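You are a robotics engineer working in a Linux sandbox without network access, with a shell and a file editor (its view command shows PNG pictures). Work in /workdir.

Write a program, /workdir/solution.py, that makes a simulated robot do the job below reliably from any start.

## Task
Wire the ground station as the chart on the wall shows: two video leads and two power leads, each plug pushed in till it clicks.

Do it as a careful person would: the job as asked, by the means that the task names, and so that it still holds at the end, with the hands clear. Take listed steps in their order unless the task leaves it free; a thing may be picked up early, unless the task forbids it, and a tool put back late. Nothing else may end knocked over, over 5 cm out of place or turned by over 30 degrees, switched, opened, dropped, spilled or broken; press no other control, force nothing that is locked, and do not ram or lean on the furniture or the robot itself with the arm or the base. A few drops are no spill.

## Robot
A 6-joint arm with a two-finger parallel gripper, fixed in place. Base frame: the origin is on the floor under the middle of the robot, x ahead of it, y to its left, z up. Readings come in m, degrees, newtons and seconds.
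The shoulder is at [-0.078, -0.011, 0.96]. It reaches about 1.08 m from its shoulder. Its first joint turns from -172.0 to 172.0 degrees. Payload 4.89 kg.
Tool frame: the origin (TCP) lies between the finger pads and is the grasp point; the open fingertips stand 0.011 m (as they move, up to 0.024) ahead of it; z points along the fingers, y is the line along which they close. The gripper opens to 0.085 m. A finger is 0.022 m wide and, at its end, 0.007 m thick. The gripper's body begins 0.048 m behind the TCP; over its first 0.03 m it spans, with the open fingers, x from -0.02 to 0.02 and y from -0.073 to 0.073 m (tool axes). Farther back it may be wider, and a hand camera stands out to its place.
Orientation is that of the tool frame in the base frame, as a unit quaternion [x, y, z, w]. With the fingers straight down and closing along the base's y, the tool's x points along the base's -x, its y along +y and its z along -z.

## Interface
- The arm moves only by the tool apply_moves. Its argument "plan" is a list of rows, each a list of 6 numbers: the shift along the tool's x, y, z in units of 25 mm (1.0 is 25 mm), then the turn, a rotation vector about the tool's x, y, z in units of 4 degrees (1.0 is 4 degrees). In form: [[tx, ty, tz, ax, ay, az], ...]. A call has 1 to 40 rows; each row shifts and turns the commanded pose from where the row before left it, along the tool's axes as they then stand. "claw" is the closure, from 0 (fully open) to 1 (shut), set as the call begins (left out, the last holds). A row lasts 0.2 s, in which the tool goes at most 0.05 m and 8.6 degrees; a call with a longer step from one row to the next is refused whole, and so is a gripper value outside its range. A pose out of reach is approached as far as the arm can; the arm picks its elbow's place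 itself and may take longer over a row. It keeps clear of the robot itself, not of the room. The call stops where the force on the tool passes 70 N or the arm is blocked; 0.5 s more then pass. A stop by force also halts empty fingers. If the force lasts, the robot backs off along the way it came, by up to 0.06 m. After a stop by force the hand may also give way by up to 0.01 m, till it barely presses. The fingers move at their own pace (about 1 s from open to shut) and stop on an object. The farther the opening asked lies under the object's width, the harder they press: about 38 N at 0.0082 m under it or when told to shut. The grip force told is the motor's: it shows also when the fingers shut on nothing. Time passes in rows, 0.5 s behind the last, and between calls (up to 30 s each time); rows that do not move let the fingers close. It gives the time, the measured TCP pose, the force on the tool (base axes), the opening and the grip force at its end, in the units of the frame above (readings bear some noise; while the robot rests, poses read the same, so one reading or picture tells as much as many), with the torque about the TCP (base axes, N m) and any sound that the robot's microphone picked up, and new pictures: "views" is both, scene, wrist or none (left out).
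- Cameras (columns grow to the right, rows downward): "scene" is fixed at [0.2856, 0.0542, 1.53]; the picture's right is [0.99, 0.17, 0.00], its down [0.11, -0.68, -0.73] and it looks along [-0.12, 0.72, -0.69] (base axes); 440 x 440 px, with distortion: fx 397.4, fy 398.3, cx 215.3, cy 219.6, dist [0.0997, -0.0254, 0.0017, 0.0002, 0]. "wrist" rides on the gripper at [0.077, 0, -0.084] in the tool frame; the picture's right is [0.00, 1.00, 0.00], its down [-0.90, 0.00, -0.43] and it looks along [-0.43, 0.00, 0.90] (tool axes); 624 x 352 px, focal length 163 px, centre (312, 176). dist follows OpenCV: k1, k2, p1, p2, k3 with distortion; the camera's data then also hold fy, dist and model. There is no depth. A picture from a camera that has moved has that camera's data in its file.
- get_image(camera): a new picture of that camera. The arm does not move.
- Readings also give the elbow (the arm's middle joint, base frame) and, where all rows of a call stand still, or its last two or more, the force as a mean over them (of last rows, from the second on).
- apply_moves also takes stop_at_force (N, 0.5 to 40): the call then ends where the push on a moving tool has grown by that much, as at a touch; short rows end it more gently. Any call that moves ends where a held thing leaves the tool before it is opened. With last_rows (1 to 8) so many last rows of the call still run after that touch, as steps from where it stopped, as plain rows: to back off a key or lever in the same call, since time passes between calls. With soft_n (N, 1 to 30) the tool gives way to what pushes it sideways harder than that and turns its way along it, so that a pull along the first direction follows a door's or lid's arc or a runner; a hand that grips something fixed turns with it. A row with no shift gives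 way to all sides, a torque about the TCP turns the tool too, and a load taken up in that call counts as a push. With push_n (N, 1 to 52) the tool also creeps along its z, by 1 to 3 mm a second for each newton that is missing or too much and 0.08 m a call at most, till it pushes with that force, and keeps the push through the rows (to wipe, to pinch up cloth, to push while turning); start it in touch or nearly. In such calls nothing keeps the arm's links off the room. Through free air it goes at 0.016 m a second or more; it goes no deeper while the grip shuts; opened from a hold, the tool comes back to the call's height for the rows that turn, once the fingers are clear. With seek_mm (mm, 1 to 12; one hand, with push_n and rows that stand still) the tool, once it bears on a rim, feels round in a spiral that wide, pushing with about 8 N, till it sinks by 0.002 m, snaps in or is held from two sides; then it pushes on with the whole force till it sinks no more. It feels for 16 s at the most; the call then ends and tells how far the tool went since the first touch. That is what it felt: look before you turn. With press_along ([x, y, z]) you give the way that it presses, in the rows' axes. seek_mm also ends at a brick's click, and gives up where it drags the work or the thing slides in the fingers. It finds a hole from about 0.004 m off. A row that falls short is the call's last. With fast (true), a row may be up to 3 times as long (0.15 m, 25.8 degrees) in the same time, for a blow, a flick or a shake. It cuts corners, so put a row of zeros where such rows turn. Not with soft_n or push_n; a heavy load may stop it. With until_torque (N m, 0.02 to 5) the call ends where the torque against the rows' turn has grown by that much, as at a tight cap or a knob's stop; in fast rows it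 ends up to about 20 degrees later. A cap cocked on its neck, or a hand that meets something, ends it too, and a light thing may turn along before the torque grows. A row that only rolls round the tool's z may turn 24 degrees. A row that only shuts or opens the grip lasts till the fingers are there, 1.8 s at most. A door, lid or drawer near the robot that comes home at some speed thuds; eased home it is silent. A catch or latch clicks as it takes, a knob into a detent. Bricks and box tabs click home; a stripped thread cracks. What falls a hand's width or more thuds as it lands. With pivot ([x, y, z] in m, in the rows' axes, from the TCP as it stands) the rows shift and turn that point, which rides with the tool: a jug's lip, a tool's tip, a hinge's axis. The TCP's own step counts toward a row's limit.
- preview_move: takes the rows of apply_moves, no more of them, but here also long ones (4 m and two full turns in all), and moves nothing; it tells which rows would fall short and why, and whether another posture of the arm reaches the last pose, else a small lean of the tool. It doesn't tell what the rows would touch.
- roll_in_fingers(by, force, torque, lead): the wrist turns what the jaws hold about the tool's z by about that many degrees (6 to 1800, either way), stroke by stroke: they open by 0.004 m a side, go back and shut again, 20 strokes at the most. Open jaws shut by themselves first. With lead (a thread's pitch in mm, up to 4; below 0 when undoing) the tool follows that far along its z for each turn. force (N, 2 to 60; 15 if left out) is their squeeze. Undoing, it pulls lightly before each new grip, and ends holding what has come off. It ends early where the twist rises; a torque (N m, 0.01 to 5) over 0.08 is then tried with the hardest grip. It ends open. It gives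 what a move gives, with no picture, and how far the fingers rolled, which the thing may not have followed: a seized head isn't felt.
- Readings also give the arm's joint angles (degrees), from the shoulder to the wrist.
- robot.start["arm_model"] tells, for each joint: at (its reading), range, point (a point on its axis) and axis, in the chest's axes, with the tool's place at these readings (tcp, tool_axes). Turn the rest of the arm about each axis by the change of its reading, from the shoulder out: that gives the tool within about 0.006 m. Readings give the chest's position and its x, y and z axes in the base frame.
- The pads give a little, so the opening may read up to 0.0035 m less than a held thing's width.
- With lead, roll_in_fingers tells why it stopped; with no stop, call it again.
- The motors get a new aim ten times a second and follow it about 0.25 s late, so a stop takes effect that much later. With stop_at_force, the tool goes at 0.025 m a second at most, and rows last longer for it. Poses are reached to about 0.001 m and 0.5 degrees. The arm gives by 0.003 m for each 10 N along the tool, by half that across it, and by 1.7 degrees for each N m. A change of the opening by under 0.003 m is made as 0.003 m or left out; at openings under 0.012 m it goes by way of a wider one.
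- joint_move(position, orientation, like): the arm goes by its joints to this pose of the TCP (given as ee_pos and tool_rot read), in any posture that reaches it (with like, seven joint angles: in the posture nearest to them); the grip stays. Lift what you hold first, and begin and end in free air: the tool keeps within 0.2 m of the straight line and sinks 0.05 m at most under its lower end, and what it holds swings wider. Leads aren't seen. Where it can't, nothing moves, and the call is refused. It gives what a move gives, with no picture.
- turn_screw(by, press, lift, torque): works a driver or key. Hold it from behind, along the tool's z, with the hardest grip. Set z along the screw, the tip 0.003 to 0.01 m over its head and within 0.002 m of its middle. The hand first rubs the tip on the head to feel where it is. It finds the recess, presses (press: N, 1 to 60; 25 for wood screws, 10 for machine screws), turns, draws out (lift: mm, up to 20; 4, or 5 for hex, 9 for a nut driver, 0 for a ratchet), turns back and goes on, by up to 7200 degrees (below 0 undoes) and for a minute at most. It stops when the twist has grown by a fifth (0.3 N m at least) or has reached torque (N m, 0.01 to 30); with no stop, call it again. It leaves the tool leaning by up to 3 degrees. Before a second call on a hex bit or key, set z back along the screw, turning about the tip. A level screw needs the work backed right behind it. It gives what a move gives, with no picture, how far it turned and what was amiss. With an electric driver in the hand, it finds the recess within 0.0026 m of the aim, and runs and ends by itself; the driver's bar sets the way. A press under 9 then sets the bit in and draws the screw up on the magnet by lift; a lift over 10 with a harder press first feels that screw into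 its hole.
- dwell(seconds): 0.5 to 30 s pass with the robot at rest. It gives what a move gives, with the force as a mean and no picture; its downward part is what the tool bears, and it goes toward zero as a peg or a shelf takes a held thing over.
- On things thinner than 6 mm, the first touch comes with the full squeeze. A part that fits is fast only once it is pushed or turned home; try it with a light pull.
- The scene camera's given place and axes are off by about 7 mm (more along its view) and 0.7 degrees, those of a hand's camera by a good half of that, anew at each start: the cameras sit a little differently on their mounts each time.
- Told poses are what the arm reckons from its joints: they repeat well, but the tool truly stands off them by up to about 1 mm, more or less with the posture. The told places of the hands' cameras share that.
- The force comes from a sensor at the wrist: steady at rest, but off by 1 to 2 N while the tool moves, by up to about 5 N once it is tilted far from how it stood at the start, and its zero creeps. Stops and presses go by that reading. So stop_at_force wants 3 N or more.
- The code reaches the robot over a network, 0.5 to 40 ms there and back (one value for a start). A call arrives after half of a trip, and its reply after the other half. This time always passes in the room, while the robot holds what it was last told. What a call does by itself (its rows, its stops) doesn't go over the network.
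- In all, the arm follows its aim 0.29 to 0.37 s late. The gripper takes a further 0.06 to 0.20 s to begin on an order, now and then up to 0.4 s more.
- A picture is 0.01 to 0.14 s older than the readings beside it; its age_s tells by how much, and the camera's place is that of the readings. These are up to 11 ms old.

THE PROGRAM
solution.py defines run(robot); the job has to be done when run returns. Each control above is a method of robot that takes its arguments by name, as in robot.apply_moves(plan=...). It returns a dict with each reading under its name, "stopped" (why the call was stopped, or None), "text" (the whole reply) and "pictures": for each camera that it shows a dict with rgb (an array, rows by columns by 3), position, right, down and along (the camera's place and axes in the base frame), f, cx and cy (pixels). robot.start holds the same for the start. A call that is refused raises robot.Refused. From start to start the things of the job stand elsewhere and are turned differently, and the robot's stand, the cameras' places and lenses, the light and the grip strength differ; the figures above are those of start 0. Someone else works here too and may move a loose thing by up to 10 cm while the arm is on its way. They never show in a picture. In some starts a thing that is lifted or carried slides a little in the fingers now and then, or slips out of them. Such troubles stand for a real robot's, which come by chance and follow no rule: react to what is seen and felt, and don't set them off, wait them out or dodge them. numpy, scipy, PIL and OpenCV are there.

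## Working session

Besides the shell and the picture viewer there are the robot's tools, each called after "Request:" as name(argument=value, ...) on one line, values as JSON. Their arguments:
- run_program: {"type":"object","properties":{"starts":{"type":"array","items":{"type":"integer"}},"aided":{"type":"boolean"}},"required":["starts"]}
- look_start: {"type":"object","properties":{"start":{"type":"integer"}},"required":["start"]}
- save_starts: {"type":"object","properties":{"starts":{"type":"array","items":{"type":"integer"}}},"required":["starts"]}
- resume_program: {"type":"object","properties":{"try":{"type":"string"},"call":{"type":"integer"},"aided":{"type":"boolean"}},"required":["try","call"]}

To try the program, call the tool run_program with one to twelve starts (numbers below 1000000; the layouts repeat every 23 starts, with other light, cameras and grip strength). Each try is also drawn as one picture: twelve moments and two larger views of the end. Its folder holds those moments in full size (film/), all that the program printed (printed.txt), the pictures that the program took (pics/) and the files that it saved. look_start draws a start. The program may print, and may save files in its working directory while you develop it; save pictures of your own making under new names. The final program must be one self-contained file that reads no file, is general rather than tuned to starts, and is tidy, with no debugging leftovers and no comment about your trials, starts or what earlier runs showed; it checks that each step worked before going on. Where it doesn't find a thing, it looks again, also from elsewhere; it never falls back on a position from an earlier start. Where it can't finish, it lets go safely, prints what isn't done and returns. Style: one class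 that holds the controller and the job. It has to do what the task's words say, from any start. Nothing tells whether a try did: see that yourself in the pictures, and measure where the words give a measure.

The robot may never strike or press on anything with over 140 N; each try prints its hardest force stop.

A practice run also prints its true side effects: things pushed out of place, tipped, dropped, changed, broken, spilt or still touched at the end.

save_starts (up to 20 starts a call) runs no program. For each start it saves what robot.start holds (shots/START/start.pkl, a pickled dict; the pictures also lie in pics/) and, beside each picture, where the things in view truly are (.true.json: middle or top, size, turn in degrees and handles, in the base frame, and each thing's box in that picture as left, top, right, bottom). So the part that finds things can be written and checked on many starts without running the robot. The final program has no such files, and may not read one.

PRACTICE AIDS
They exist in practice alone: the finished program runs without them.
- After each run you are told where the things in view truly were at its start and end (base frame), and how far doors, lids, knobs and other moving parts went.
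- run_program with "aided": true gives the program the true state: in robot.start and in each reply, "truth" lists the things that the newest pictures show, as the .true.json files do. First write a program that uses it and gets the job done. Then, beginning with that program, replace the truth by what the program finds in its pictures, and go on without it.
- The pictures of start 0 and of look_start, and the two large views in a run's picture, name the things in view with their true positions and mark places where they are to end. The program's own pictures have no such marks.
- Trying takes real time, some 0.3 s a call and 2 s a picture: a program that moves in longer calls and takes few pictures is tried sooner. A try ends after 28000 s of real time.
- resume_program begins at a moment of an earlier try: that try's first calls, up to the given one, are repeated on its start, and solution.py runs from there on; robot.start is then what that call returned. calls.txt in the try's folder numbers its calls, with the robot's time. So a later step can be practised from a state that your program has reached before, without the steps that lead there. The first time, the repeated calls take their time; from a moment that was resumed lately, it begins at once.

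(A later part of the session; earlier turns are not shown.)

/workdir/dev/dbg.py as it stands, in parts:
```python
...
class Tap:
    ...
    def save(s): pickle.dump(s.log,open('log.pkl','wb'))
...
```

Request:
run_program(starts=[73000,73001,73002,73003,73004,73005,73006,73007,73008,73009,73010,73011])

```text
start 73000: the program ran to its end; ended at 474 s after 224 calls; force stops 0; side effects: none; picture: runs/041_start73000/film.png
truly, at the start (base frame, m): yellow video lead middle [0.427, 0.378, 0.743]; yellow video plug middle [0.465, 0.491, 0.746], turned -30.0 degrees; yellow video plug middle [0.505, 0.468, 0.746], turned -30.0 degrees; white video lead middle [0.157, 0.603, 0.744]; white video plug middle [0.24, 0.685, 0.746], turned -54.0 degrees; white video plug middle [0.268, 0.648, 0.746], turned -58.0 degrees; red power lead middle [0.293, 0.54, 0.743]; red power plug middle [0.338, 0.648, 0.746], turned -34.0 degrees; red power plug middle [0.376, 0.622, 0.746], turned -34.0 degrees; green power lead middle [0.095, 0.625, 0.744]; green power plug middle [0.139, 0.734, 0.746], turned -32.0 degrees; green power plug middle [0.177, 0.707, 0.746], turned -36.0 degrees; address label middle [0.613, 0.09, 0.815], turned -45.0 degrees; label feeder middle [0.64, 0.117, 0.777], turned -45.0 degrees; wheel box middle [0.53, 0.013, 0.755], turned -40.0 degrees
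truly, at the end (base frame, m): yellow video lead middle [0.188, 0.725, 0.763]; yellow video plug middle [0.223, 0.847, 0.786], turned -45.0 degrees; yellow video plug middle [0.312, 0.759, 0.786], turned -45.0 degrees; white video lead middle [0.35, 0.577, 0.762]; white video plug middle [0.349, 0.722, 0.786], turned -45.0 degrees; white video plug middle [0.496, 0.575, 0.786], turned -45.0 degrees; red power lead middle [0.265, 0.676, 0.773]; red power plug middle [0.398, 0.669, 0.786], turned -45.0 degrees; red power plug middle [0.259, 0.809, 0.786], turned -45.0 degrees; green power lead middle [0.407, 0.508, 0.763]; green power plug middle [0.435, 0.632, 0.786], turned -45.0 degrees; green power plug middle [0.531, 0.537, 0.786], turned -45.0 degrees
truly, parts that move: brown carton left top flap turns from 90 (shut) to 0 (open) degrees: 0 at the start, 0 to 0 on the way, 0 at the end
All eight plugs are in.

start 73001: the program ran to its end; ended at 492 s after 232 calls; force stops 0; side effects: none; picture: runs/041_start73001/film.png
truly, at the start (base frame, m): yellow video lead middle [0.33, 0.427, 0.743]; yellow video plug middle [0.434, 0.485, 0.746], turned -72.0 degrees; yellow video plug middle [0.449, 0.441, 0.746], turned -72.0 degrees; white video lead middle [0.227, 0.549, 0.744]; white video plug middle [0.289, 0.648, 0.746], turned -44.0 degrees; white video plug middle [0.326, 0.619, 0.747], turned -44.0 degrees; red power lead middle [0.294, 0.54, 0.744]; red power plug middle [0.397, 0.596, 0.746], turned -72.0 degrees; red power plug middle [0.411, 0.552, 0.746], turned -72.0 degrees; green power lead middle [0.164, 0.591, 0.744]; green power plug middle [0.168, 0.705, 0.746], turned -7.0 degrees; green power plug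 middle [0.211, 0.697, 0.746], turned -19.0 degrees; address label middle [0.613, 0.09, 0.815], turned -45.0 degrees
truly, at the end (base frame, m): yellow video lead middle [0.188, 0.725, 0.764]; yellow video plug middle [0.223, 0.847, 0.786], turned -45.0 degrees; yellow video plug middle [0.312, 0.759, 0.786], turned -45.0 degrees; white video lead middle [0.367, 0.593, 0.765]; white video plug middle [0.349, 0.722, 0.786], turned 135.0 degrees; white video plug middle [0.496, 0.575, 0.786], turned 135.0 degrees; red power lead middle [0.267, 0.676, 0.772]; red power plug middle [0.398, 0.669, 0.787], turned -45.0 degrees; red power plug middle [0.259, 0.809, 0.786], turned -45.0 degrees; green power lead middle [0.406, 0.508, 0.763]; green power plug middle [0.435, 0.632, 0.786], turned -45.0 degrees; green power plug middle [0.531, 0.537, 0.786], turned -45.0 degrees
All eight plugs are in.

start 73002: the program ran to its end; ended at 476 s after 224 calls; force stops 0; side effects: none; picture: runs/041_start73002/film.png
truly, at the start (base frame, m): yellow video lead middle [0.272, 0.506, 0.743]; yellow video plug middle [0.332, 0.609, 0.746], turned -41.0 degrees; yellow video plug middle [0.366, 0.579, 0.746], turned -41.0 degrees; white video lead middle [0.042, 0.734, 0.743]; white video plug middle [0.15, 0.783, 0.746], turned -77.0 degrees; white video plug middle [0.16, 0.738, 0.746], turned -77.0 degrees; red power lead middle [0.114, 0.629, 0.743]; red power plug middle [0.222, 0.675, 0.746], turned -78.0 degrees; red power plug middle [0.231, 0.63, 0.746], turned -78.0 degrees; green power lead middle [-0.048, 0.815, 0.743]; green power plug middle [0.046, 0.883, 0.746], turned -66.0 degrees; green power plug middle [0.065, 0.841,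 0.746], turned -66.0 degrees
truly, at the end (base frame, m): yellow video lead middle [0.082, 0.76, 0.763]; yellow video plug middle [0.117, 0.883, 0.786], turned -45.0 degrees; yellow video plug middle [0.206, 0.794, 0.786], turned -45.0 degrees; white video lead middle [0.244, 0.612, 0.762]; white video plug middle [0.243, 0.757, 0.786], turned -45.0 degrees; white video plug middle [0.39, 0.61, 0.786], turned -45.0 degrees; red power lead middle [0.159, 0.71, 0.773]; red power plug middle [0.293, 0.704, 0.786], turned -45.0 degrees; red power plug middle [0.153, 0.844, 0.786], turned -45.0 degrees; green power lead middle [0.3, 0.543, 0.763]; green power plug middle [0.329, 0.667, 0.786], turned -45.0 degrees; green power plug middle [0.425, 0.572, 0.786], turned -45.0 degrees
All eight plugs are in.

start 73003: the program ran to its end; ended at 472 s after 224 calls; force stops 0; side effects: none; picture: runs/041_start73003/film.png
truly, at the start (base frame, m): yellow video lead middle [0.246, 0.452, 0.744]; yellow video plug middle [0.358, 0.496, 0.746], turned -80.0 degrees; yellow video plug middle [0.363, 0.45, 0.746], turned -79.0 degrees; white video lead middle [0.146, 0.588, 0.743]; white video plug middle [0.166, 0.705, 0.746], turned -21.0 degrees; white video plug middle [0.209, 0.689, 0.746], turned -21.0 degrees; red power lead middle [0.178, 0.455, 0.743]; red power plug middle [0.19, 0.573, 0.746], turned -17.0 degrees; red power plug middle [0.232, 0.556, 0.747], turned -17.0 degrees; green power lead middle [0.044, 0.646, 0.743]; green power plug middle [0.079, 0.757, 0.746], turned -29.0 degrees; green power plug middle [0.119, 0.735, 0.746], turned -29.0 degrees
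truly, at the end (base frame, m): yellow video lead middle [0.117, 0.726, 0.763]; yellow video plug middle [0.153, 0.847, 0.786], turned -45.0 degrees; yellow video plug middle [0.241, 0.759, 0.786], turned -45.0 degrees; white video lead middle [0.279, 0.577, 0.762]; white video plug middle [0.278, 0.722, 0.786], turned -45.0 degrees; white video plug middle [0.425, 0.575, 0.786], turned -45.0 degrees; red power lead middle [0.194, 0.675, 0.773]; red power plug middle [0.328, 0.669, 0.786], turned -45.0 degrees; red power plug middle [0.188, 0.809, 0.786], turned -45.0 degrees; green power lead middle [0.336, 0.508, 0.763]; green power plug middle [0.365, 0.632, 0.786], turned -45.0 degrees; green power plug middle [0.46, 0.537, 0.786], turned -45.0 degrees
All eight plugs are in.

start 73004: the program ran to its end; ended at 470 s after 224 calls; force stops 0; side effects: none; picture: runs/041_start73004/film.png
truly, at the start (base frame, m): yellow video lead middle [0.247, 0.397, 0.743]; yellow video plug middle [0.301, 0.502, 0.746], turned -38.0 degrees; yellow video plug middle [0.337, 0.474, 0.746], turned -38.0 degrees; white video lead middle [0.079, 0.643, 0.743]; white video plug middle [0.149, 0.738, 0.746], turned -47.0 degrees; white video plug middle [0.18, 0.704, 0.746], turned -47.0 degrees; red power lead middle [0.189, 0.591, 0.743]; red power plug middle [0.246, 0.693, 0.746], turned -40.0 degrees; red power plug middle [0.281, 0.663, 0.746], turned -40.0 degrees; green power lead middle [-0.044, 0.711, 0.743]; green power plug middle [0.052, 0.776, 0.746], turned -67.0 degrees; green power plug middle [0.07, 0.733, 0.746], turned -67.0 degrees
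truly, at the end (base frame, m): yellow video lead middle [0.082, 0.761, 0.763]; yellow video plug middle [0.117, 0.882, 0.786], turned -45.0 degrees; yellow video plug middle [0.206, 0.794, 0.786], turned -45.0 degrees; white video lead middle [0.244, 0.612, 0.762]; white video plug middle [0.243, 0.757, 0.786], turned -45.0 degrees; white video plug middle [0.39, 0.61, 0.786], turned -45.0 degrees; red power lead middle [0.159, 0.711, 0.773]; red power plug middle [0.292, 0.704, 0.786], turned -45.0 degrees; red power plug middle [0.153, 0.844, 0.786], turned -45.0 degrees; green power lead middle [0.301, 0.543, 0.763]; green power plug middle [0.329, 0.667, 0.786], turned -45.0 degrees; green power plug middle [0.425, 0.572, 0.786], turned -45.0 degrees
All eight plugs are in.

start 73005: the program ran to its end; ended at 474 s after 224 calls; force stops 0; side effects: none; picture: runs/041_start73005/film.png
truly, at the start (base frame, m): yellow video lead middle [0.229, 0.404, 0.743]; yellow video plug middle [0.289, 0.507, 0.746], turned -42.0 degrees; yellow video plug middle [0.324, 0.476, 0.746], turned -42.0 degrees; white video lead middle [0.136, 0.594, 0.743]; white video plug middle [0.181, 0.703, 0.746], turned -33.0 degrees; white video plug middle [0.219, 0.678, 0.746], turned -33.0 degrees; red power lead middle [0.174, 0.528, 0.743]; red power plug middle [0.24, 0.624, 0.746], turned -46.0 degrees; red power plug middle [0.272, 0.59, 0.746], turned -46.0 degrees; green power lead middle [-0.042, 0.806, 0.743]; green power plug middle [0.052, 0.874, 0.746], turned -66.0 degrees; green power plug middle [0.071, 0.832, 0.746], turned -66.0 degrees
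truly, at the end (base frame, m): yellow video lead middle [0.082, 0.76, 0.763]; yellow video plug middle [0.117, 0.882, 0.786], turned -45.0 degrees; yellow video plug middle [0.206, 0.794, 0.786], turned -45.0 degrees; white video lead middle [0.244, 0.612, 0.762]; white video plug middle [0.243, 0.757, 0.786], turned -45.0 degrees; white video plug middle [0.39, 0.61, 0.786], turned -45.0 degrees; red power lead middle [0.159, 0.711, 0.771]; red power plug middle [0.292, 0.704, 0.786], turned -45.0 degrees; red power plug middle [0.152, 0.844, 0.785], turned -45.0 degrees; green power lead middle [0.301, 0.543, 0.763]; green power plug middle [0.329, 0.667, 0.786], turned -45.0 degrees; green power plug middle [0.425, 0.572, 0.786], turned -45.0 degrees
truly, parts that move: brown carton left top flap turns from 90 (shut) to 0 (open) degrees: 0 at the start, 0 to 0 on the way, 0 at the end
All eight plugs are in.

start 73006: the program ran to its end; ended at 491 s after 224 calls; force stops 0; side effects: none; picture: runs/041_start73006/film.png
truly, at the start (base frame, m): yellow video lead middle [0.197, 0.5, 0.743]; yellow video plug middle [0.296, 0.565, 0.746], turned -68.0 degrees; yellow video plug middle [0.314, 0.522, 0.746], turned -68.0 degrees; white video lead middle [0.11, 0.652, 0.743]; white video plug middle [0.162, 0.759, 0.746], turned -37.0 degrees; white video plug middle [0.198, 0.732, 0.746], turned -37.0 degrees; red power lead middle [0.132, 0.566, 0.743]; red power plug middle [0.205, 0.658, 0.746], turned -50.0 degrees; red power plug middle [0.234, 0.623, 0.746], turned -50.0 degrees; green power lead middle [-0.007, 0.756, 0.743]; green power plug middle [0.091, 0.819, 0.746], turned -69.0 degrees; green power plug middle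 [0.108, 0.776, 0.746], turned -69.0 degrees
truly, at the end (base frame, m): yellow video lead middle [0.082, 0.76, 0.763]; yellow video plug middle [0.117, 0.882, 0.786], turned -45.0 degrees; yellow video plug middle [0.206, 0.794, 0.786], turned -45.0 degrees; white video lead middle [0.244, 0.612, 0.762]; white video plug middle [0.243, 0.757, 0.786], turned -45.0 degrees; white video plug middle [0.39, 0.61, 0.786], turned -45.0 degrees; red power lead middle [0.159, 0.711, 0.773]; red power plug middle [0.292, 0.704, 0.786], turned -45.0 degrees; red power plug middle [0.153, 0.844, 0.786], turned -45.0 degrees; green power lead middle [0.3, 0.543, 0.763]; green power plug middle [0.329, 0.667, 0.786], turned -45.0 degrees; green power plug middle [0.425, 0.572, 0.786], turned -45.0 degrees
All eight plugs are in.

start 73007: the program ran to its end; ended at 484 s after 224 calls; force stops 0; side effects: none; picture: runs/041_start73007/film.png
truly, at the start (base frame, m): yellow video lead middle [0.33, 0.492, 0.744]; yellow video plug middle [0.435, 0.552, 0.746], turned -72.0 degrees; yellow video plug middle [0.447, 0.506, 0.746], turned -71.0 degrees; white video lead middle [0.236, 0.638, 0.743]; white video plug middle [0.279, 0.748, 0.746], turned -32.0 degrees; white video plug middle [0.318, 0.724, 0.746], turned -32.0 degrees; red power lead middle [0.367, 0.553, 0.743]; red power plug middle [0.389, 0.668, 0.746], turned -25.0 degrees; red power plug middle [0.431, 0.65, 0.746], turned -22.0 degrees; green power lead middle [0.067, 0.771, 0.743]; green power plug middle [0.145, 0.857, 0.746], turned -54.0 degrees; green power plug middle [0.172, 0.819, 0.746], turned -54.0 degrees
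truly, at the end (base frame, m): yellow video lead middle [0.188, 0.796, 0.764]; yellow video plug middle [0.223, 0.918, 0.786], turned -45.0 degrees; yellow video plug middle [0.312, 0.829, 0.786], turned -45.0 degrees; white video lead middle [0.35, 0.648, 0.762]; white video plug middle [0.349, 0.793, 0.786], turned -45.0 degrees; white video plug middle [0.496, 0.646, 0.786], turned -45.0 degrees; red power lead middle [0.265, 0.747, 0.773]; red power plug middle [0.399, 0.739, 0.786], turned -45.0 degrees; red power plug middle [0.259, 0.879, 0.786], turned -45.0 degrees; green power lead middle [0.406, 0.579, 0.763]; green power plug middle [0.435, 0.703, 0.786], turned -45.0 degrees; green power plug middle [0.531, 0.607, 0.786], turned -45.0 degrees
truly, parts that move: brown carton left top flap turns from 90 (shut) to 0 (open) degrees: 0 at the start, 0 to 0 on the way, 0 at the end
All eight plugs are in.

start 73008: the program ran to its end; ended at 477 s after 224 calls; force stops 0; side effects: none; picture: runs/041_start73008/film.png
truly, at the start (base frame, m): yellow video lead middle [0.352, 0.437, 0.743]; yellow video plug middle [0.426, 0.531, 0.746], turned -46.0 degrees; yellow video plug middle [0.454, 0.496, 0.746], turned -55.0 degrees; white video lead middle [0.138, 0.631, 0.743]; white video plug middle [0.237, 0.697, 0.746], turned -67.0 degrees; white video plug middle [0.254, 0.655, 0.746], turned -67.0 degrees; red power lead middle [0.302, 0.503, 0.743]; red power plug middle [0.33, 0.617, 0.746], turned -24.0 degrees; red power plug middle [0.372, 0.596, 0.746], turned -27.0 degrees; green power lead middle [0.045, 0.725, 0.743]; green power plug middle [0.13, 0.805, 0.746], turned -58.0 degrees; green power plug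 middle [0.154, 0.767, 0.746], turned -58.0 degrees
truly, at the end (base frame, m): yellow video lead middle [0.152, 0.761, 0.764]; yellow video plug middle [0.188, 0.882, 0.786], turned -45.0 degrees; yellow video plug middle [0.276, 0.794, 0.786], turned -45.0 degrees; white video lead middle [0.315, 0.612, 0.762]; white video plug middle [0.313, 0.757, 0.786], turned -45.0 degrees; white video plug middle [0.46, 0.61, 0.786], turned -45.0 degrees; red power lead middle [0.23, 0.711, 0.773]; red power plug middle [0.363, 0.704, 0.786], turned -45.0 degrees; red power plug middle [0.223, 0.844, 0.786], turned -45.0 degrees; green power lead middle [0.371, 0.544, 0.763]; green power plug middle [0.4, 0.667, 0.786], turned -45.0 degrees; green power plug middle [0.495, 0.572, 0.786], turned -45.0 degrees
truly, parts that move: brown carton left top flap turns from 90 (shut) to 0 (open) degrees: 0 at the start, 0 to 0 on the way, 0 at the end
All eight plugs are in.

start 73009: the program ran to its end; ended at 467 s after 224 calls; force stops 0; side effects: none; picture: runs/041_start73009/film.png
truly, at the start (base frame, m): yellow video lead middle [0.355, 0.404, 0.743]; yellow video plug middle [0.374, 0.521, 0.746], turned -20.0 degrees; yellow video plug middle [0.417, 0.506, 0.746], turned -20.0 degrees; white video lead middle [0.2, 0.593, 0.743]; white video plug middle [0.247, 0.701, 0.746], turned -35.0 degrees; white video plug middle [0.285, 0.675, 0.746], turned -35.0 degrees; red power lead middle [0.308, 0.54, 0.743]; red power plug middle [0.364, 0.642, 0.746], turned -40.0 degrees; red power plug middle [0.399, 0.613, 0.746], turned -40.0 degrees; green power lead middle [0.08, 0.754, 0.743]; green power plug middle [0.112, 0.865,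 0.746], turned -28.0 degrees; green power plug middle [0.153, 0.844, 0.746], turned -28.0 degrees
truly, at the end (base frame, m): yellow video lead middle [0.154, 0.759, 0.763]; yellow video plug middle [0.188, 0.882, 0.786], turned -45.0 degrees; yellow video plug middle [0.276, 0.794, 0.786], turned -45.0 degrees; white video lead middle [0.315, 0.612, 0.762]; white video plug middle [0.313, 0.757, 0.786], turned -45.0 degrees; white video plug middle [0.46, 0.61, 0.786], turned -45.0 degrees; red power lead middle [0.23, 0.711, 0.773]; red power plug middle [0.363, 0.704, 0.786], turned -45.0 degrees; red power plug middle [0.223, 0.844, 0.786], turned -45.0 degrees; green power lead middle [0.371, 0.544, 0.763]; green power plug middle [0.4, 0.667, 0.786], turned -45.0 degrees; green power plug middle [0.495, 0.572, 0.786], turned -45.0 degrees
All eight plugs are in.

start 73010: the program ran to its end; ended at 490 s after 226 calls; force stops 0; side effects: none; picture: runs/041_start73010/film.png
truly, at the start (base frame, m): yellow video lead middle [0.23, 0.346, 0.744]; yellow video plug middle [0.312, 0.432, 0.746], turned -53.0 degrees; yellow video plug middle [0.339, 0.394, 0.746], turned -57.0 degrees; white video lead middle [0.056, 0.623, 0.743]; white video plug middle [0.15, 0.695, 0.746], turned -64.0 degrees; white video plug middle [0.17, 0.654, 0.746], turned -64.0 degrees; red power lead middle [0.199, 0.413, 0.743]; red power plug middle [0.197, 0.53, 0.746], turned -11.0 degrees; red power plug middle [0.242, 0.521, 0.746], turned -11.0 degrees; green power lead middle [-0.018, 0.662, 0.743]; green power plug middle [0.041, 0.762, 0.746], turned -42.0 degrees; green power plug middle [0.076, 0.731, 0.746], turned -42.0 degrees
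truly, at the end (base frame, m): yellow video lead middle [0.082, 0.69, 0.762]; yellow video plug middle [0.117, 0.812, 0.786], turned -45.0 degrees; yellow video plug middle [0.206, 0.723, 0.786], turned -45.0 degrees; white video lead middle [0.244, 0.542, 0.762]; white video plug middle [0.243, 0.687, 0.786], turned -45.0 degrees; white video plug middle [0.39, 0.54, 0.786], turned -45.0 degrees; red power lead middle [0.16, 0.64, 0.772]; red power plug middle [0.293, 0.633, 0.786], turned -45.0 degrees; red power plug middle [0.153, 0.773, 0.786], turned -45.0 degrees; green power lead middle [0.3, 0.473, 0.763]; green power plug middle [0.329, 0.597, 0.786], turned -45.0 degrees; green power plug middle [0.425, 0.501, 0.786], turned -45.0 degrees
All eight plugs are in.

start 73011: the program ran to its end; ended at 473 s after 224 calls; force stops 0; side effects: none; picture: runs/041_start73011/film.png
truly, at the start (base frame, m): yellow video lead middle [0.366, 0.309, 0.743]; yellow video plug middle [0.423, 0.414, 0.746], turned -39.0 degrees; yellow video plug middle [0.458, 0.385, 0.746], turned -39.0 degrees; white video lead middle [0.147, 0.504, 0.744]; white video plug middle [0.228, 0.601, 0.746], turned -46.0 degrees; white video plug middle [0.241, 0.558, 0.746], turned -44.0 degrees; red power lead middle [0.218, 0.466, 0.743]; red power plug middle [0.316, 0.528, 0.746], turned -65.0 degrees; red power plug middle [0.334, 0.486, 0.746], turned -70.0 degrees; green power lead middle [0.104, 0.582, 0.743]; green power plug middle [0.123, 0.696, 0.746], turned -21.0 degrees; green power plug middle [0.166, 0.68, 0.746], turned -21.0 degrees
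truly, at the end (base frame, m): yellow video lead middle [0.153, 0.619, 0.763]; yellow video plug middle [0.188, 0.741, 0.786], turned -45.0 degrees; yellow video plug middle [0.276, 0.653, 0.786], turned -45.0 degrees; white video lead middle [0.315, 0.471, 0.762]; white video plug middle [0.313, 0.616, 0.786], turned -45.0 degrees; white video plug middle [0.46, 0.469, 0.786], turned -45.0 degrees; red power lead middle [0.23, 0.569, 0.772]; red power plug middle [0.363, 0.563, 0.786], turned -45.0 degrees; red power plug middle [0.223, 0.703, 0.786], turned -45.0 degrees; green power lead middle [0.371, 0.402, 0.763]; green power plug middle [0.4, 0.526, 0.786], turned -45.0 degrees; green power plug middle [0.495, 0.43, 0.786], turned -45.0 degrees
truly, parts that move: brown carton left top flap turns from 90 (shut) to 0 (open) degrees: 0 at the start, 0 to 0 on the way, 0 at the end
All eight plugs are in.
```

View /workdir/runs/041_start73001/film.png

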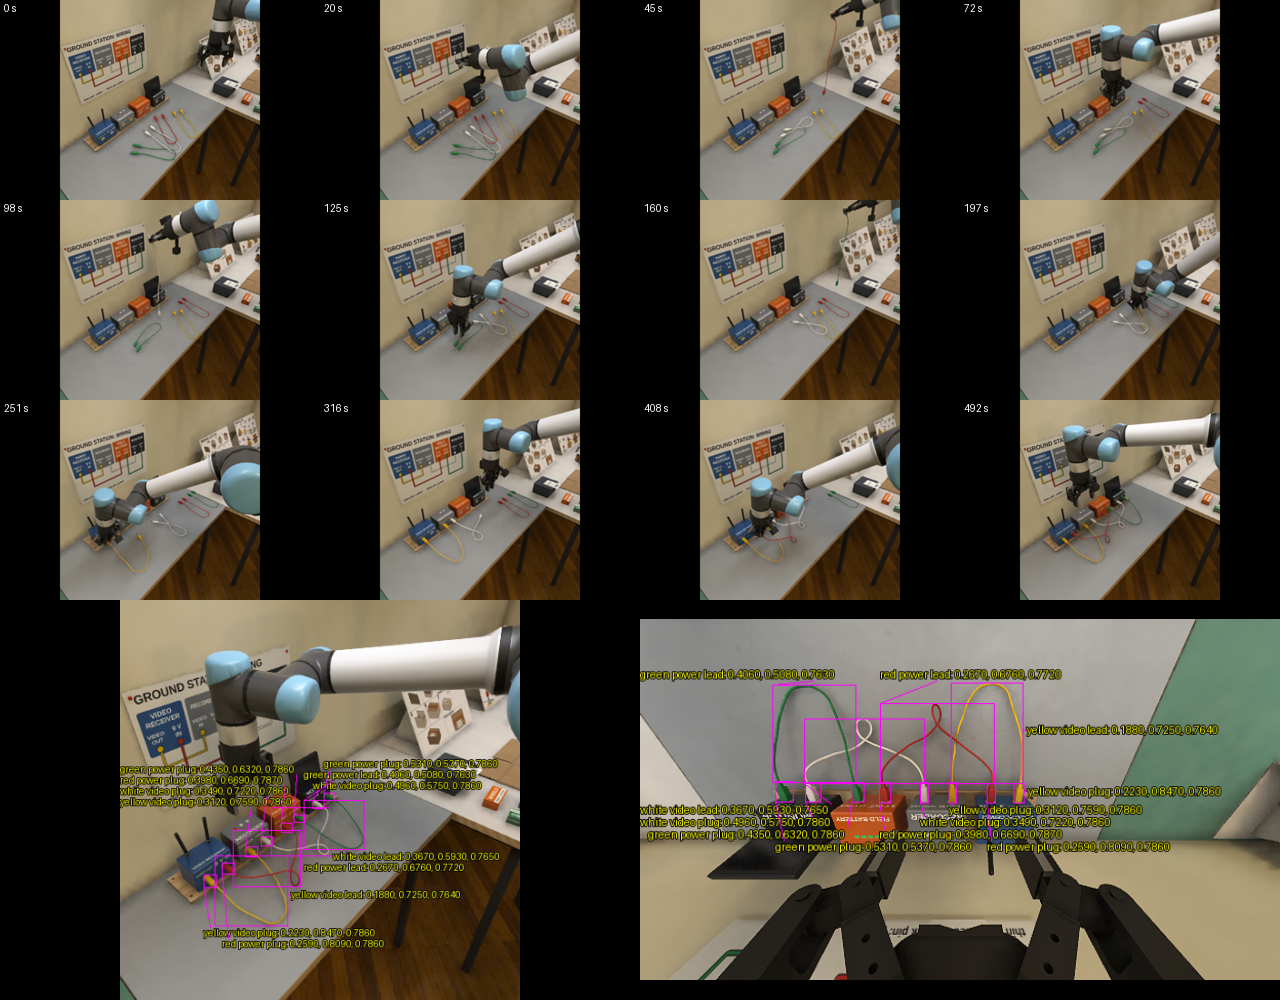

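Request:
run_program(starts=[73012,73013,73014,73015,73016,73017,73018,73019,73020,73021,73022,73034])

```text
start 73012: the program ran to its end; ended at 484 s after 224 calls; force stops 0; side effects: none; picture: runs/042_start73012/film.png
truly, at the start (base frame, m): yellow video lead middle [0.248, 0.504, 0.743]; yellow video plug middle [0.289, 0.616, 0.746], turned -31.0 degrees; yellow video plug middle [0.328, 0.593, 0.746], turned -31.0 degrees; white video lead middle [0.114, 0.724, 0.743]; white video plug middle [0.189, 0.816, 0.746], turned -50.0 degrees; white video plug middle [0.219, 0.78, 0.746], turned -50.0 degrees; red power lead middle [0.124, 0.63, 0.743]; red power plug middle [0.222, 0.693, 0.746], turned -69.0 degrees; red power plug middle [0.239, 0.65, 0.746], turned -69.0 degrees; green power lead middle [0.005, 0.853, 0.743]; green power plug middle [0.109, 0.906, 0.746], turned -74.0 degrees; green power plug middle [0.121, 0.862, 0.746], turned -74.0 degrees
truly, at the end (base frame, m): yellow video lead middle [0.082, 0.831, 0.764]; yellow video plug middle [0.117, 0.953, 0.786], turned -45.0 degrees; yellow video plug middle [0.206, 0.865, 0.786], turned -45.0 degrees; white video lead middle [0.244, 0.683, 0.762]; white video plug middle [0.243, 0.828, 0.786], turned -45.0 degrees; white video plug middle [0.39, 0.681, 0.786], turned -45.0 degrees; red power lead middle [0.159, 0.782, 0.773]; red power plug middle [0.293, 0.775, 0.786], turned -45.0 degrees; red power plug middle [0.153, 0.915, 0.786], turned -45.0 degrees; green power lead middle [0.301, 0.614, 0.763]; green power plug middle [0.329, 0.738, 0.786], turned -45.0 degrees; green power plug middle [0.425, 0.643, 0.786], turned -45.0 degrees
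truly, parts that move: brown carton left top flap turns from 90 (shut) to 0 (open) degrees: 0 at the start, 0 to 0 on the way, 0 at the end
All eight plugs are in.

start 73013: the program ran to its end; ended at 492 s after 225 calls; force stops 0; side effects: none; picture: runs/042_start73013/film.png
truly, at the start (base frame, m): yellow video lead middle [0.396, 0.484, 0.743]; yellow video plug middle [0.467, 0.579, 0.746], turned -48.0 degrees; yellow video plug middle [0.498, 0.545, 0.746], turned -48.0 degrees; white video lead middle [0.237, 0.609, 0.743]; white video plug middle [0.264, 0.725, 0.746], turned -24.0 degrees; white video plug middle [0.306, 0.706, 0.746], turned -24.0 degrees; red power lead middle [0.33, 0.565, 0.743]; red power plug middle [0.349, 0.68, 0.746], turned -21.0 degrees; red power plug middle [0.392, 0.664, 0.746], turned -21.0 degrees; green power lead middle [0.126, 0.774, 0.743]; green power plug middle [0.177, 0.878, 0.746], turned -37.0 degrees; green power plug middle [0.213, 0.85, 0.746], turned -37.0 degrees
truly, at the end (base frame, m): yellow video lead middle [0.223, 0.76, 0.764]; yellow video plug middle [0.259, 0.882, 0.786], turned -45.0 degrees; yellow video plug middle [0.347, 0.794, 0.786], turned -45.0 degrees; white video lead middle [0.385, 0.612, 0.762]; white video plug middle [0.384, 0.757, 0.786], turned -45.0 degrees; white video plug middle [0.531, 0.61, 0.786], turned -45.0 degrees; red power lead middle [0.301, 0.711, 0.773]; red power plug middle [0.434, 0.704, 0.786], turned -45.0 degrees; red power plug middle [0.294, 0.844, 0.786], turned -45.0 degrees; green power lead middle [0.442, 0.543, 0.763]; green power plug middle [0.471, 0.667, 0.786], turned -45.0 degrees; green power plug middle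 [0.566, 0.572, 0.786], turned -45.0 degrees
truly, parts that move: brown carton left top flap turns from 90 (shut) to 0 (open) degrees: 0 at the start, 0 to 0 on the way, 0 at the end
All eight plugs are in.

start 73014: the program ran to its end; ended at 471 s after 224 calls; force stops 0; side effects: none; picture: runs/042_start73014/film.png
truly, at the start (base frame, m): yellow video lead middle [0.39, 0.439, 0.744]; yellow video plug middle [0.47, 0.528, 0.746], turned -51.0 degrees; yellow video plug middle [0.497, 0.491, 0.746], turned -54.0 degrees; white video lead middle [0.327, 0.624, 0.744]; white video plug middle [0.412, 0.706, 0.746], turned -53.0 degrees; white video plug middle [0.437, 0.669, 0.746], turned -58.0 degrees; red power lead middle [0.386, 0.505, 0.743]; red power plug middle [0.436, 0.612, 0.746], turned -38.0 degrees; red power plug middle [0.472, 0.582, 0.746], turned -37.0 degrees; green power lead middle [0.286, 0.682, 0.744]; green power plug middle [0.302, 0.798, 0.746], turned -19.0 degrees; green power plug middle [0.345, 0.782, 0.746], turned -21.0 degrees
truly, at the end (base frame, m): yellow video lead middle [0.294, 0.76, 0.764]; yellow video plug middle [0.329, 0.882, 0.786], turned -45.0 degrees; yellow video plug middle [0.418, 0.794, 0.786], turned -45.0 degrees; white video lead middle [0.456, 0.612, 0.762]; white video plug middle [0.455, 0.757, 0.786], turned -45.0 degrees; white video plug middle [0.602, 0.61, 0.786], turned -45.0 degrees; red power lead middle [0.371, 0.71, 0.772]; red power plug middle [0.505, 0.704, 0.786], turned -45.0 degrees; red power plug middle [0.364, 0.844, 0.785], turned -45.0 degrees; green power lead middle [0.513, 0.543, 0.763]; green power plug middle [0.541, 0.667, 0.786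], turned -45.0 degrees; green power plug middle [0.637, 0.572, 0.786], turned -45.0 degrees
truly, parts that move: brown carton left top flap turns from 90 (shut) to 0 (open) degrees: 0 at the start, 0 to 0 on the way, 0 at the end
All eight plugs are in.

start 73015: the program ran to its end; ended at 482 s after 225 calls; force stops 0; side effects: none; picture: runs/042_start73015/film.png
truly, at the start (base frame, m): yellow video lead middle [0.412, 0.453, 0.743]; yellow video plug middle [0.473, 0.555, 0.746], turned -42.0 degrees; yellow video plug middle [0.507, 0.524, 0.746], turned -42.0 degrees; white video lead middle [0.258, 0.588, 0.744]; white video plug middle [0.261, 0.7, 0.746], turned -17.0 degrees; white video plug middle [0.31, 0.701, 0.746], turned -20.0 degrees; red power lead middle [0.293, 0.558, 0.744]; red power plug middle [0.378, 0.639, 0.746], turned -56.0 degrees; red power plug middle [0.402, 0.599, 0.746], turned -58.0 degrees; green power lead middle [0.126, 0.673, 0.743]; green power plug middle [0.192, 0.768, 0.746], turned -46.0 degrees; green power plug middle [0.224, 0.735, 0.746], turned -46.0 degrees
truly, at the end (base frame, m): yellow video lead middle [0.223, 0.76, 0.764]; yellow video plug middle [0.259, 0.882, 0.786], turned -45.0 degrees; yellow video plug middle [0.347, 0.794, 0.786], turned -45.0 degrees; white video lead middle [0.385, 0.612, 0.762]; white video plug middle [0.384, 0.757, 0.786], turned -45.0 degrees; white video plug middle [0.531, 0.61, 0.786], turned -45.0 degrees; red power lead middle [0.3, 0.711, 0.773]; red power plug middle [0.434, 0.704, 0.786], turned -45.0 degrees; red power plug middle [0.294, 0.844, 0.786], turned -45.0 degrees; green power lead middle [0.442, 0.543, 0.763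]; green power plug middle [0.471, 0.667, 0.786], turned -45.0 degrees; green power plug middle [0.566, 0.572, 0.786], turned -45.0 degrees
All eight plugs are in.

start 73016: the program ran to its end; ended at 471 s after 224 calls; force stops 0; side effects: none; picture: runs/042_start73016/film.png
truly, at the start (base frame, m): yellow video lead middle [0.302, 0.391, 0.743]; yellow video plug middle [0.368, 0.49, 0.746], turned -45.0 degrees; yellow video plug middle [0.4, 0.458, 0.746], turned -45.0 degrees; white video lead middle [0.088, 0.573, 0.743]; white video plug middle [0.158, 0.666, 0.746], turned -44.0 degrees; white video plug middle [0.19, 0.636, 0.746], turned -52.0 degrees; red power lead middle [0.114, 0.536, 0.745]; red power plug middle [0.236, 0.569, 0.746], turned -79.0 degrees; red power plug middle [0.219, 0.52, 0.746], turned -80.0 degrees; green power lead middle [0.033, 0.61, 0.744]; green power plug middle [0.086, 0.725, 0.746], turned -29.0 degrees; green power plug middle [0.11, 0.68, 0.746], turned -27.0 degrees; address label middle [0.507, 0.054, 0.815], turned -45.0 degrees; label feeder middle [0.534, 0.081, 0.777], turned -45.0 degrees
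truly, at the end (base frame, m): yellow video lead middle [0.082, 0.69, 0.763]; yellow video plug middle [0.117, 0.812, 0.786], turned -45.0 degrees; yellow video plug middle [0.206, 0.723, 0.786], turned -45.0 degrees; white video lead middle [0.244, 0.542, 0.762]; white video plug middle [0.243, 0.687, 0.786], turned -45.0 degrees; white video plug middle [0.39, 0.54, 0.786], turned -45.0 degrees; red power lead middle [0.159, 0.639, 0.772]; red power plug middle [0.292, 0.633, 0.786], turned -45.0 degrees; red power plug middle [0.153, 0.773, 0.786], turned -45.0 degrees; green power lead middle [0.301, 0.473, 0.763]; green power plug middle [0.329, 0.597, 0.786], turned -45.0 degrees; green power plug middle [0.425, 0.501, 0.786], turned -45.0 degrees
All eight plugs are in.

start 73017: the program ran to its end; ended at 489 s after 224 calls; force stops 0; side effects: none; picture: runs/042_start73017/film.png
truly, at the start (base frame, m): yellow video lead middle [0.175, 0.48, 0.743]; yellow video plug middle [0.278, 0.539, 0.746], turned -64.0 degrees; yellow video plug middle [0.293, 0.497, 0.746], turned -73.0 degrees; white video lead middle [0.058, 0.674, 0.743]; white video plug middle [0.154, 0.743, 0.746], turned -61.0 degrees; white video plug middle [0.174, 0.701, 0.746], turned -65.0 degrees; red power lead middle [0.161, 0.538, 0.744]; red power plug middle [0.231, 0.631, 0.746], turned -49.0 degrees; red power plug middle [0.261, 0.597, 0.746], turned -52.0 degrees; green power lead middle [0.01, 0.701, 0.744]; green power plug middle [0.056, 0.806, 0.746], turned -31.0 degrees; green power plug middle [0.094, 0.783, 0.746], turned -37.0 degrees
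truly, at the end (base frame, m): yellow video lead middle [0.082, 0.761, 0.763]; yellow video plug middle [0.117, 0.882, 0.786], turned -45.0 degrees; yellow video plug middle [0.206, 0.794, 0.786], turned -45.0 degrees; white video lead middle [0.244, 0.612, 0.762]; white video plug middle [0.243, 0.757, 0.786], turned -45.0 degrees; white video plug middle [0.39, 0.61, 0.786], turned -45.0 degrees; red power lead middle [0.159, 0.712, 0.773]; red power plug middle [0.292, 0.704, 0.786], turned -45.0 degrees; red power plug middle [0.153, 0.844, 0.786], turned -45.0 degrees; green power lead middle [0.3, 0.543, 0.763]; green power plug middle [0.329, 0.667, 0.786], turned -45.0 degrees; green power plug middle [0.425, 0.572, 0.786], turned -45.0 degrees
truly, parts that move: brown carton left top flap turns from 90 (shut) to 0 (open) degrees: 0 at the start, 0 to 0 on the way, 0 at the end
All eight plugs are in.

start 73018: the program ran to its end; ended at 480 s after 224 calls; force stops 0; side effects: none; picture: runs/042_start73018/film.png
truly, at the start (base frame, m): yellow video lead middle [0.35, 0.444, 0.743]; yellow video plug middle [0.445, 0.516, 0.746], turned -64.0 degrees; yellow video plug middle [0.465, 0.475, 0.746], turned -64.0 degrees; white video lead middle [0.173, 0.665, 0.744]; white video plug middle [0.261, 0.746, 0.746], turned -55.0 degrees; white video plug middle [0.284, 0.706, 0.746], turned -61.0 degrees; red power lead middle [0.233, 0.575, 0.743]; red power plug middle [0.337, 0.628, 0.746], turned -75.0 degrees; red power plug middle [0.349, 0.583, 0.746], turned -75.0 degrees; green power lead middle [0.117, 0.692, 0.743]; green power plug middle [0.161, 0.801, 0.746], turned -35.0 degrees; green power plug middle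 [0.198, 0.774, 0.746], turned -38.0 degrees
truly, at the end (base frame, m): yellow video lead middle [0.188, 0.725, 0.764]; yellow video plug middle [0.223, 0.847, 0.786], turned -45.0 degrees; yellow video plug middle [0.312, 0.759, 0.786], turned -45.0 degrees; white video lead middle [0.35, 0.577, 0.762]; white video plug middle [0.348, 0.722, 0.786], turned -45.0 degrees; white video plug middle [0.496, 0.575, 0.786], turned -45.0 degrees; red power lead middle [0.265, 0.675, 0.773]; red power plug middle [0.399, 0.669, 0.786], turned -45.0 degrees; red power plug middle [0.259, 0.809, 0.786], turned -45.0 degrees; green power lead middle [0.406, 0.508, 0.763]; green power plug middle [0.435, 0.632, 0.786], turned -45.0 degrees; green power plug middle [0.531, 0.536, 0.786], turned -45.0 degrees
All eight plugs are in.

start 73019: the program ran to its end; ended at 480 s after 224 calls; force stops 0; side effects: none; picture: runs/042_start73019/film.png
truly, at the start (base frame, m): yellow video lead middle [0.45, 0.428, 0.743]; yellow video plug middle [0.441, 0.546, 0.746], turned -7.0 degrees; yellow video plug middle [0.486, 0.541, 0.746], turned -7.0 degrees; white video lead middle [0.231, 0.619, 0.743]; white video plug middle [0.309, 0.709, 0.746], turned -52.0 degrees; white video plug middle [0.337, 0.673, 0.746], turned -52.0 degrees; red power lead middle [0.277, 0.517, 0.743]; red power plug middle [0.333, 0.619, 0.746], turned -40.0 degrees; red power plug middle [0.368, 0.59, 0.746], turned -40.0 degrees; green power lead middle [0.171, 0.752, 0.743]; green power plug middle [0.224, 0.855, 0.746], turned -39.0 degrees; green power plug middle [0.26, 0.827, 0.746], turned -39.0 degrees
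truly, at the end (base frame, m): yellow video lead middle [0.223, 0.76, 0.764]; yellow video plug middle [0.259, 0.882, 0.786], turned -45.0 degrees; yellow video plug middle [0.347, 0.794, 0.786], turned -45.0 degrees; white video lead middle [0.385, 0.612, 0.762]; white video plug middle [0.384, 0.757, 0.786], turned -45.0 degrees; white video plug middle [0.531, 0.61, 0.786], turned -45.0 degrees; red power lead middle [0.3, 0.711, 0.773]; red power plug middle [0.434, 0.704, 0.786], turned -45.0 degrees; red power plug middle [0.294, 0.844, 0.786], turned -45.0 degrees; green power lead middle [0.442, 0.543, 0.763]; green power plug middle [0.471, 0.667, 0.786], turned -45.0 degrees; green power plug middle [0.566, 0.572, 0.786], turned -45.0 degrees
truly, parts that move: brown carton left top flap turns from 90 (shut) to 0 (open) degrees: 0 at the start, 0 to 0 on the way, 0 at the end
All eight plugs are in.

start 73020: the program ran to its end; ended at 475 s after 224 calls; force stops 0; side effects: none; picture: runs/042_start73020/film.png
truly, at the start (base frame, m): yellow video lead middle [0.317, 0.531, 0.743]; yellow video plug middle [0.368, 0.639, 0.746], turned -36.0 degrees; yellow video plug middle [0.405, 0.612, 0.746], turned -36.0 degrees; white video lead middle [0.092, 0.692, 0.743]; white video plug middle [0.179, 0.772, 0.746], turned -59.0 degrees; white video plug middle [0.203, 0.733, 0.746], turned -59.0 degrees; red power lead middle [0.166, 0.592, 0.743]; red power plug middle [0.23, 0.689, 0.746], turned -45.0 degrees; red power plug middle [0.263, 0.657, 0.746], turned -45.0 degrees; green power lead middle [0.025, 0.788, 0.743]; green power plug middle [0.071, 0.895, 0.746], turned -35.0 degrees; green power plug middle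 [0.108, 0.868, 0.746], turned -35.0 degrees; address label middle [0.507, 0.196, 0.815], turned -45.0 degrees; label feeder middle [0.534, 0.223, 0.777], turned -45.0 degrees; wheel box middle [0.424, 0.119, 0.755], turned -40.0 degrees; gyro box middle [0.325, 0.091, 0.753], turned 52.0 degrees
truly, at the end (base frame, m): yellow video lead middle [0.082, 0.831, 0.764]; yellow video plug middle [0.117, 0.953, 0.786], turned -45.0 degrees; yellow video plug middle [0.206, 0.865, 0.786], turned -45.0 degrees; white video lead middle [0.244, 0.683, 0.762]; white video plug middle [0.243, 0.828, 0.786], turned -45.0 degrees; white video plug middle [0.39, 0.681, 0.786], turned -45.0 degrees; red power lead middle [0.159, 0.781, 0.772]; red power plug middle [0.293, 0.775, 0.786], turned -45.0 degrees; red power plug middle [0.152, 0.915, 0.785], turned -45.0 degrees; green power lead middle [0.3, 0.614, 0.763]; green power plug middle [0.329, 0.738, 0.786], turned -45.0 degrees; green power plug middle [0.425, 0.643, 0.786], turned -45.0 degrees
All eight plugs are in.

start 73021: the program ran to its end; ended at 483 s after 224 calls; force stops 0; side effects: none; picture: runs/042_start73021/film.png
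truly, at the start (base frame, m): yellow video lead middle [0.311, 0.338, 0.743]; yellow video plug middle [0.399, 0.417, 0.746], turned -59.0 degrees; yellow video plug middle [0.423, 0.378, 0.746], turned -59.0 degrees; white video lead middle [0.081, 0.628, 0.743]; white video plug middle [0.19, 0.673, 0.746], turned -79.0 degrees; white video plug middle [0.199, 0.628, 0.746], turned -79.0 degrees; red power lead middle [0.158, 0.479, 0.743]; red power plug middle [0.263, 0.53, 0.746], turned -76.0 degrees; red power plug middle [0.275, 0.485, 0.746], turned -76.0 degrees; green power lead middle [-0.01, 0.679, 0.743]; green power plug middle [0.079, 0.754, 0.746], turned -61.0 degrees; green power plug middle [0.101, 0.714, 0.746], turned -61.0 degrees
truly, at the end (base frame, m): yellow video lead middle [0.117, 0.655, 0.763]; yellow video plug middle [0.153, 0.776, 0.786], turned -45.0 degrees; yellow video plug middle [0.241, 0.688, 0.786], turned -45.0 degrees; white video lead middle [0.279, 0.506, 0.762]; white video plug middle [0.278, 0.651, 0.786], turned -45.0 degrees; white video plug middle [0.425, 0.504, 0.786], turned -45.0 degrees; red power lead middle [0.195, 0.604, 0.772]; red power plug middle [0.328, 0.598, 0.786], turned -45.0 degrees; red power plug middle [0.188, 0.738, 0.786], turned -45.0 degrees; green power lead middle [0.336, 0.437, 0.763]; green power plug middle [0.365, 0.561, 0.786], turned -45.0 degrees; green power plug middle [0.46, 0.466, 0.786], turned -45.0 degrees
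truly, parts that move: brown carton left top flap turns from 90 (shut) to 0 (open) degrees: 0 at the start, 0 to 0 on the way, 0 at the end
All eight plugs are in.

start 73022: the program ran to its end; ended at 471 s after 224 calls; force stops 0; side effects: none; picture: runs/042_start73022/film.png
truly, at the start (base frame, m): yellow video lead middle [0.348, 0.402, 0.743]; yellow video plug middle [0.4, 0.509, 0.746], turned -37.0 degrees; yellow video plug middle [0.437, 0.481, 0.746], turned -37.0 degrees; white video lead middle [0.154, 0.547, 0.744]; white video plug middle [0.2, 0.646, 0.746], turned -38.0 degrees; white video plug middle [0.243, 0.636, 0.747], turned -38.0 degrees; red power lead middle [0.214, 0.559, 0.743]; red power plug middle [0.305, 0.633, 0.746], turned -63.0 degrees; red power plug middle [0.325, 0.592, 0.746], turned -63.0 degrees; green power lead middle [0.125, 0.632, 0.743]; green power plug middle [0.133, 0.748, 0.746], turned -14.0 degrees; green power plug middle [0.177, 0.735, 0.746], turned -16.0 degrees
truly, at the end (base frame, m): yellow video lead middle [0.153, 0.69, 0.764]; yellow video plug middle [0.188, 0.812, 0.786], turned -45.0 degrees; yellow video plug middle [0.276, 0.723, 0.786], turned -45.0 degrees; white video lead middle [0.33, 0.557, 0.766]; white video plug middle [0.313, 0.686, 0.786], turned 135.0 degrees; white video plug middle [0.46, 0.54, 0.786], turned 135.0 degrees; red power lead middle [0.231, 0.64, 0.772]; red power plug middle [0.363, 0.633, 0.787], turned -45.0 degrees; red power plug middle [0.223, 0.773, 0.786], turned -45.0 degrees; green power lead middle [0.371, 0.473, 0.762]; green power plug middle [0.4, 0.597, 0.786], turned -45.0 degrees; green power plug middle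 [0.495, 0.501, 0.786], turned -45.0 degrees
truly, parts that move: brown carton left top flap turns from 90 (shut) to 0 (open) degrees: 0 at the start, 0 to 0 on the way, 0 at the end
All eight plugs are in.

start 73034: the program ran to its end; ended at 472 s after 224 calls; force stops 0; side effects: none; picture: runs/042_start73034/film.png
truly, at the start (base frame, m): yellow video lead middle [0.366, 0.309, 0.743]; yellow video plug middle [0.423, 0.414, 0.746], turned -39.0 degrees; yellow video plug middle [0.458, 0.385, 0.746], turned -39.0 degrees; white video lead middle [0.147, 0.504, 0.744]; white video plug middle [0.228, 0.601, 0.746], turned -46.0 degrees; white video plug middle [0.241, 0.558, 0.746], turned -44.0 degrees; red power lead middle [0.218, 0.466, 0.743]; red power plug middle [0.316, 0.528, 0.746], turned -65.0 degrees; red power plug middle [0.334, 0.486, 0.746], turned -70.0 degrees; green power lead middle [0.104, 0.582, 0.743]; green power plug middle [0.123, 0.696, 0.746], turned -21.0 degrees; green power plug middle [0.166, 0.68, 0.746], turned -21.0 degrees
truly, at the end (base frame, m): yellow video lead middle [0.152, 0.619, 0.763]; yellow video plug middle [0.188, 0.741, 0.786], turned -45.0 degrees; yellow video plug middle [0.276, 0.653, 0.786], turned -45.0 degrees; white video lead middle [0.315, 0.471, 0.762]; white video plug middle [0.313, 0.616, 0.786], turned -45.0 degrees; white video plug middle [0.46, 0.469, 0.786], turned -45.0 degrees; red power lead middle [0.231, 0.569, 0.772]; red power plug middle [0.363, 0.563, 0.786], turned -45.0 degrees; red power plug middle [0.223, 0.703, 0.786], turned -45.0 degrees; green power lead middle [0.371, 0.402, 0.763]; green power plug middle [0.4, 0.526, 0.786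], turned -45.0 degrees; green power plug middle [0.495, 0.43, 0.786], turned -45.0 degrees
All eight plugs are in.
```

```bash
cd /workdir && cmp solution.py dev/final_041.py && cmp solution.py runs/042_start73034/solution.py && echo "delivered = tested"; grep -nE "open\(|pickle|truth|note\(|import os|sleep" solution.py; cat runs/04[12]_start*/printed.txt | sort | uniq -c
python3 - <<'E'
import glob, numpy as np
from PIL import Image, ImageDraw
ds=sorted(glob.glob('runs/04[12]_start*'))
W,H=340,190
im=Image.new('RGB',(W*4,H*6))
for i,d in enumerate(ds):
    f=sorted(glob.glob(d+'/pics/*_wrist.png'))[-1]
    t=Image.open(f).crop((90,10,430,200)); ImageDraw.Draw(t).text((4,4),d[-5:],fill=(255,0,255))
    im.paste(t,((i%4)*W,(i//4)*H))
im.save('/tmp/ends.png')
def dur(d): return np.diff([0]+[float(l.split()[1]) for l in open(d+'/calls.txt')])
import difflib
ref=dur('runs/041_start73003')
for s in ('041_start73001','041_start73010','042_start73013','042_start73015'):
    a=dur('runs/'+s); k=len(a)-len(ref)
    cost=[np.minimum(abs(a[:i]-ref[:i]),1).sum()+np.minimum(abs(a[i+k:]-ref[i:]),1).sum() for i in range(len(ref))]
    i=int(np.argmin(cost)); print(s,k,'extra from call',i+1,'\n  this',a[i-6:i+k+5].round(1),'\n  ref ',ref[i-6:i+5].round(1), 'wrist pics',len(glob.glob('runs/'+s+'/pics/*_wrist.png')),len(glob.glob('runs/041_start73003/pics/*_wrist.png')))
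E
```

```text
delivered = tested
     24 All eight plugs are in.
041_start73001 8 extra from call 63 
  this [3.6 1.2 2.  1.5 1.8 1.1 1.  1.2 1.9 1.5 1.8 1.2 2.5 3.5 4.7 8.6 2.9 5.6
 1.8] 
  ref  [2.4 1.2 2.  1.7 1.8 1.2 2.4 2.6 3.6 8.6 2.9] wrist pics 40 39
041_start73010 2 extra from call 115 
  this [1.6 1.6 1.  2.3 2.1 1.7 1.7 2.5 1.3 0.8 2.1 1.7 1.1] 
  ref  [1.6 1.4 1.1 2.2 1.8 2.  1.2 0.8 1.9 1.6 1. ] wrist pics 39 39
042_start73013 1 extra from call 130 
  this [2.4 1.5 1.1 2.3 2.1 1.7 2.5 1.3 0.9 2.3 1.8 1.3] 
  ref  [2.4 1.5 1.  2.2 1.8 2.  1.2 0.9 2.  1.7 1.2] wrist pics 39 39
042_start73015 1 extra from call 160 
  this [4.2 1.5 1.  2.2 1.9 1.7 2.4 1.3 0.8 2.1 1.7 1.1] 
  ref  [4.9 1.4 1.1 2.2 1.8 2.  1.2 0.8 2.  1.8 1.2] wrist pics 39 39
```

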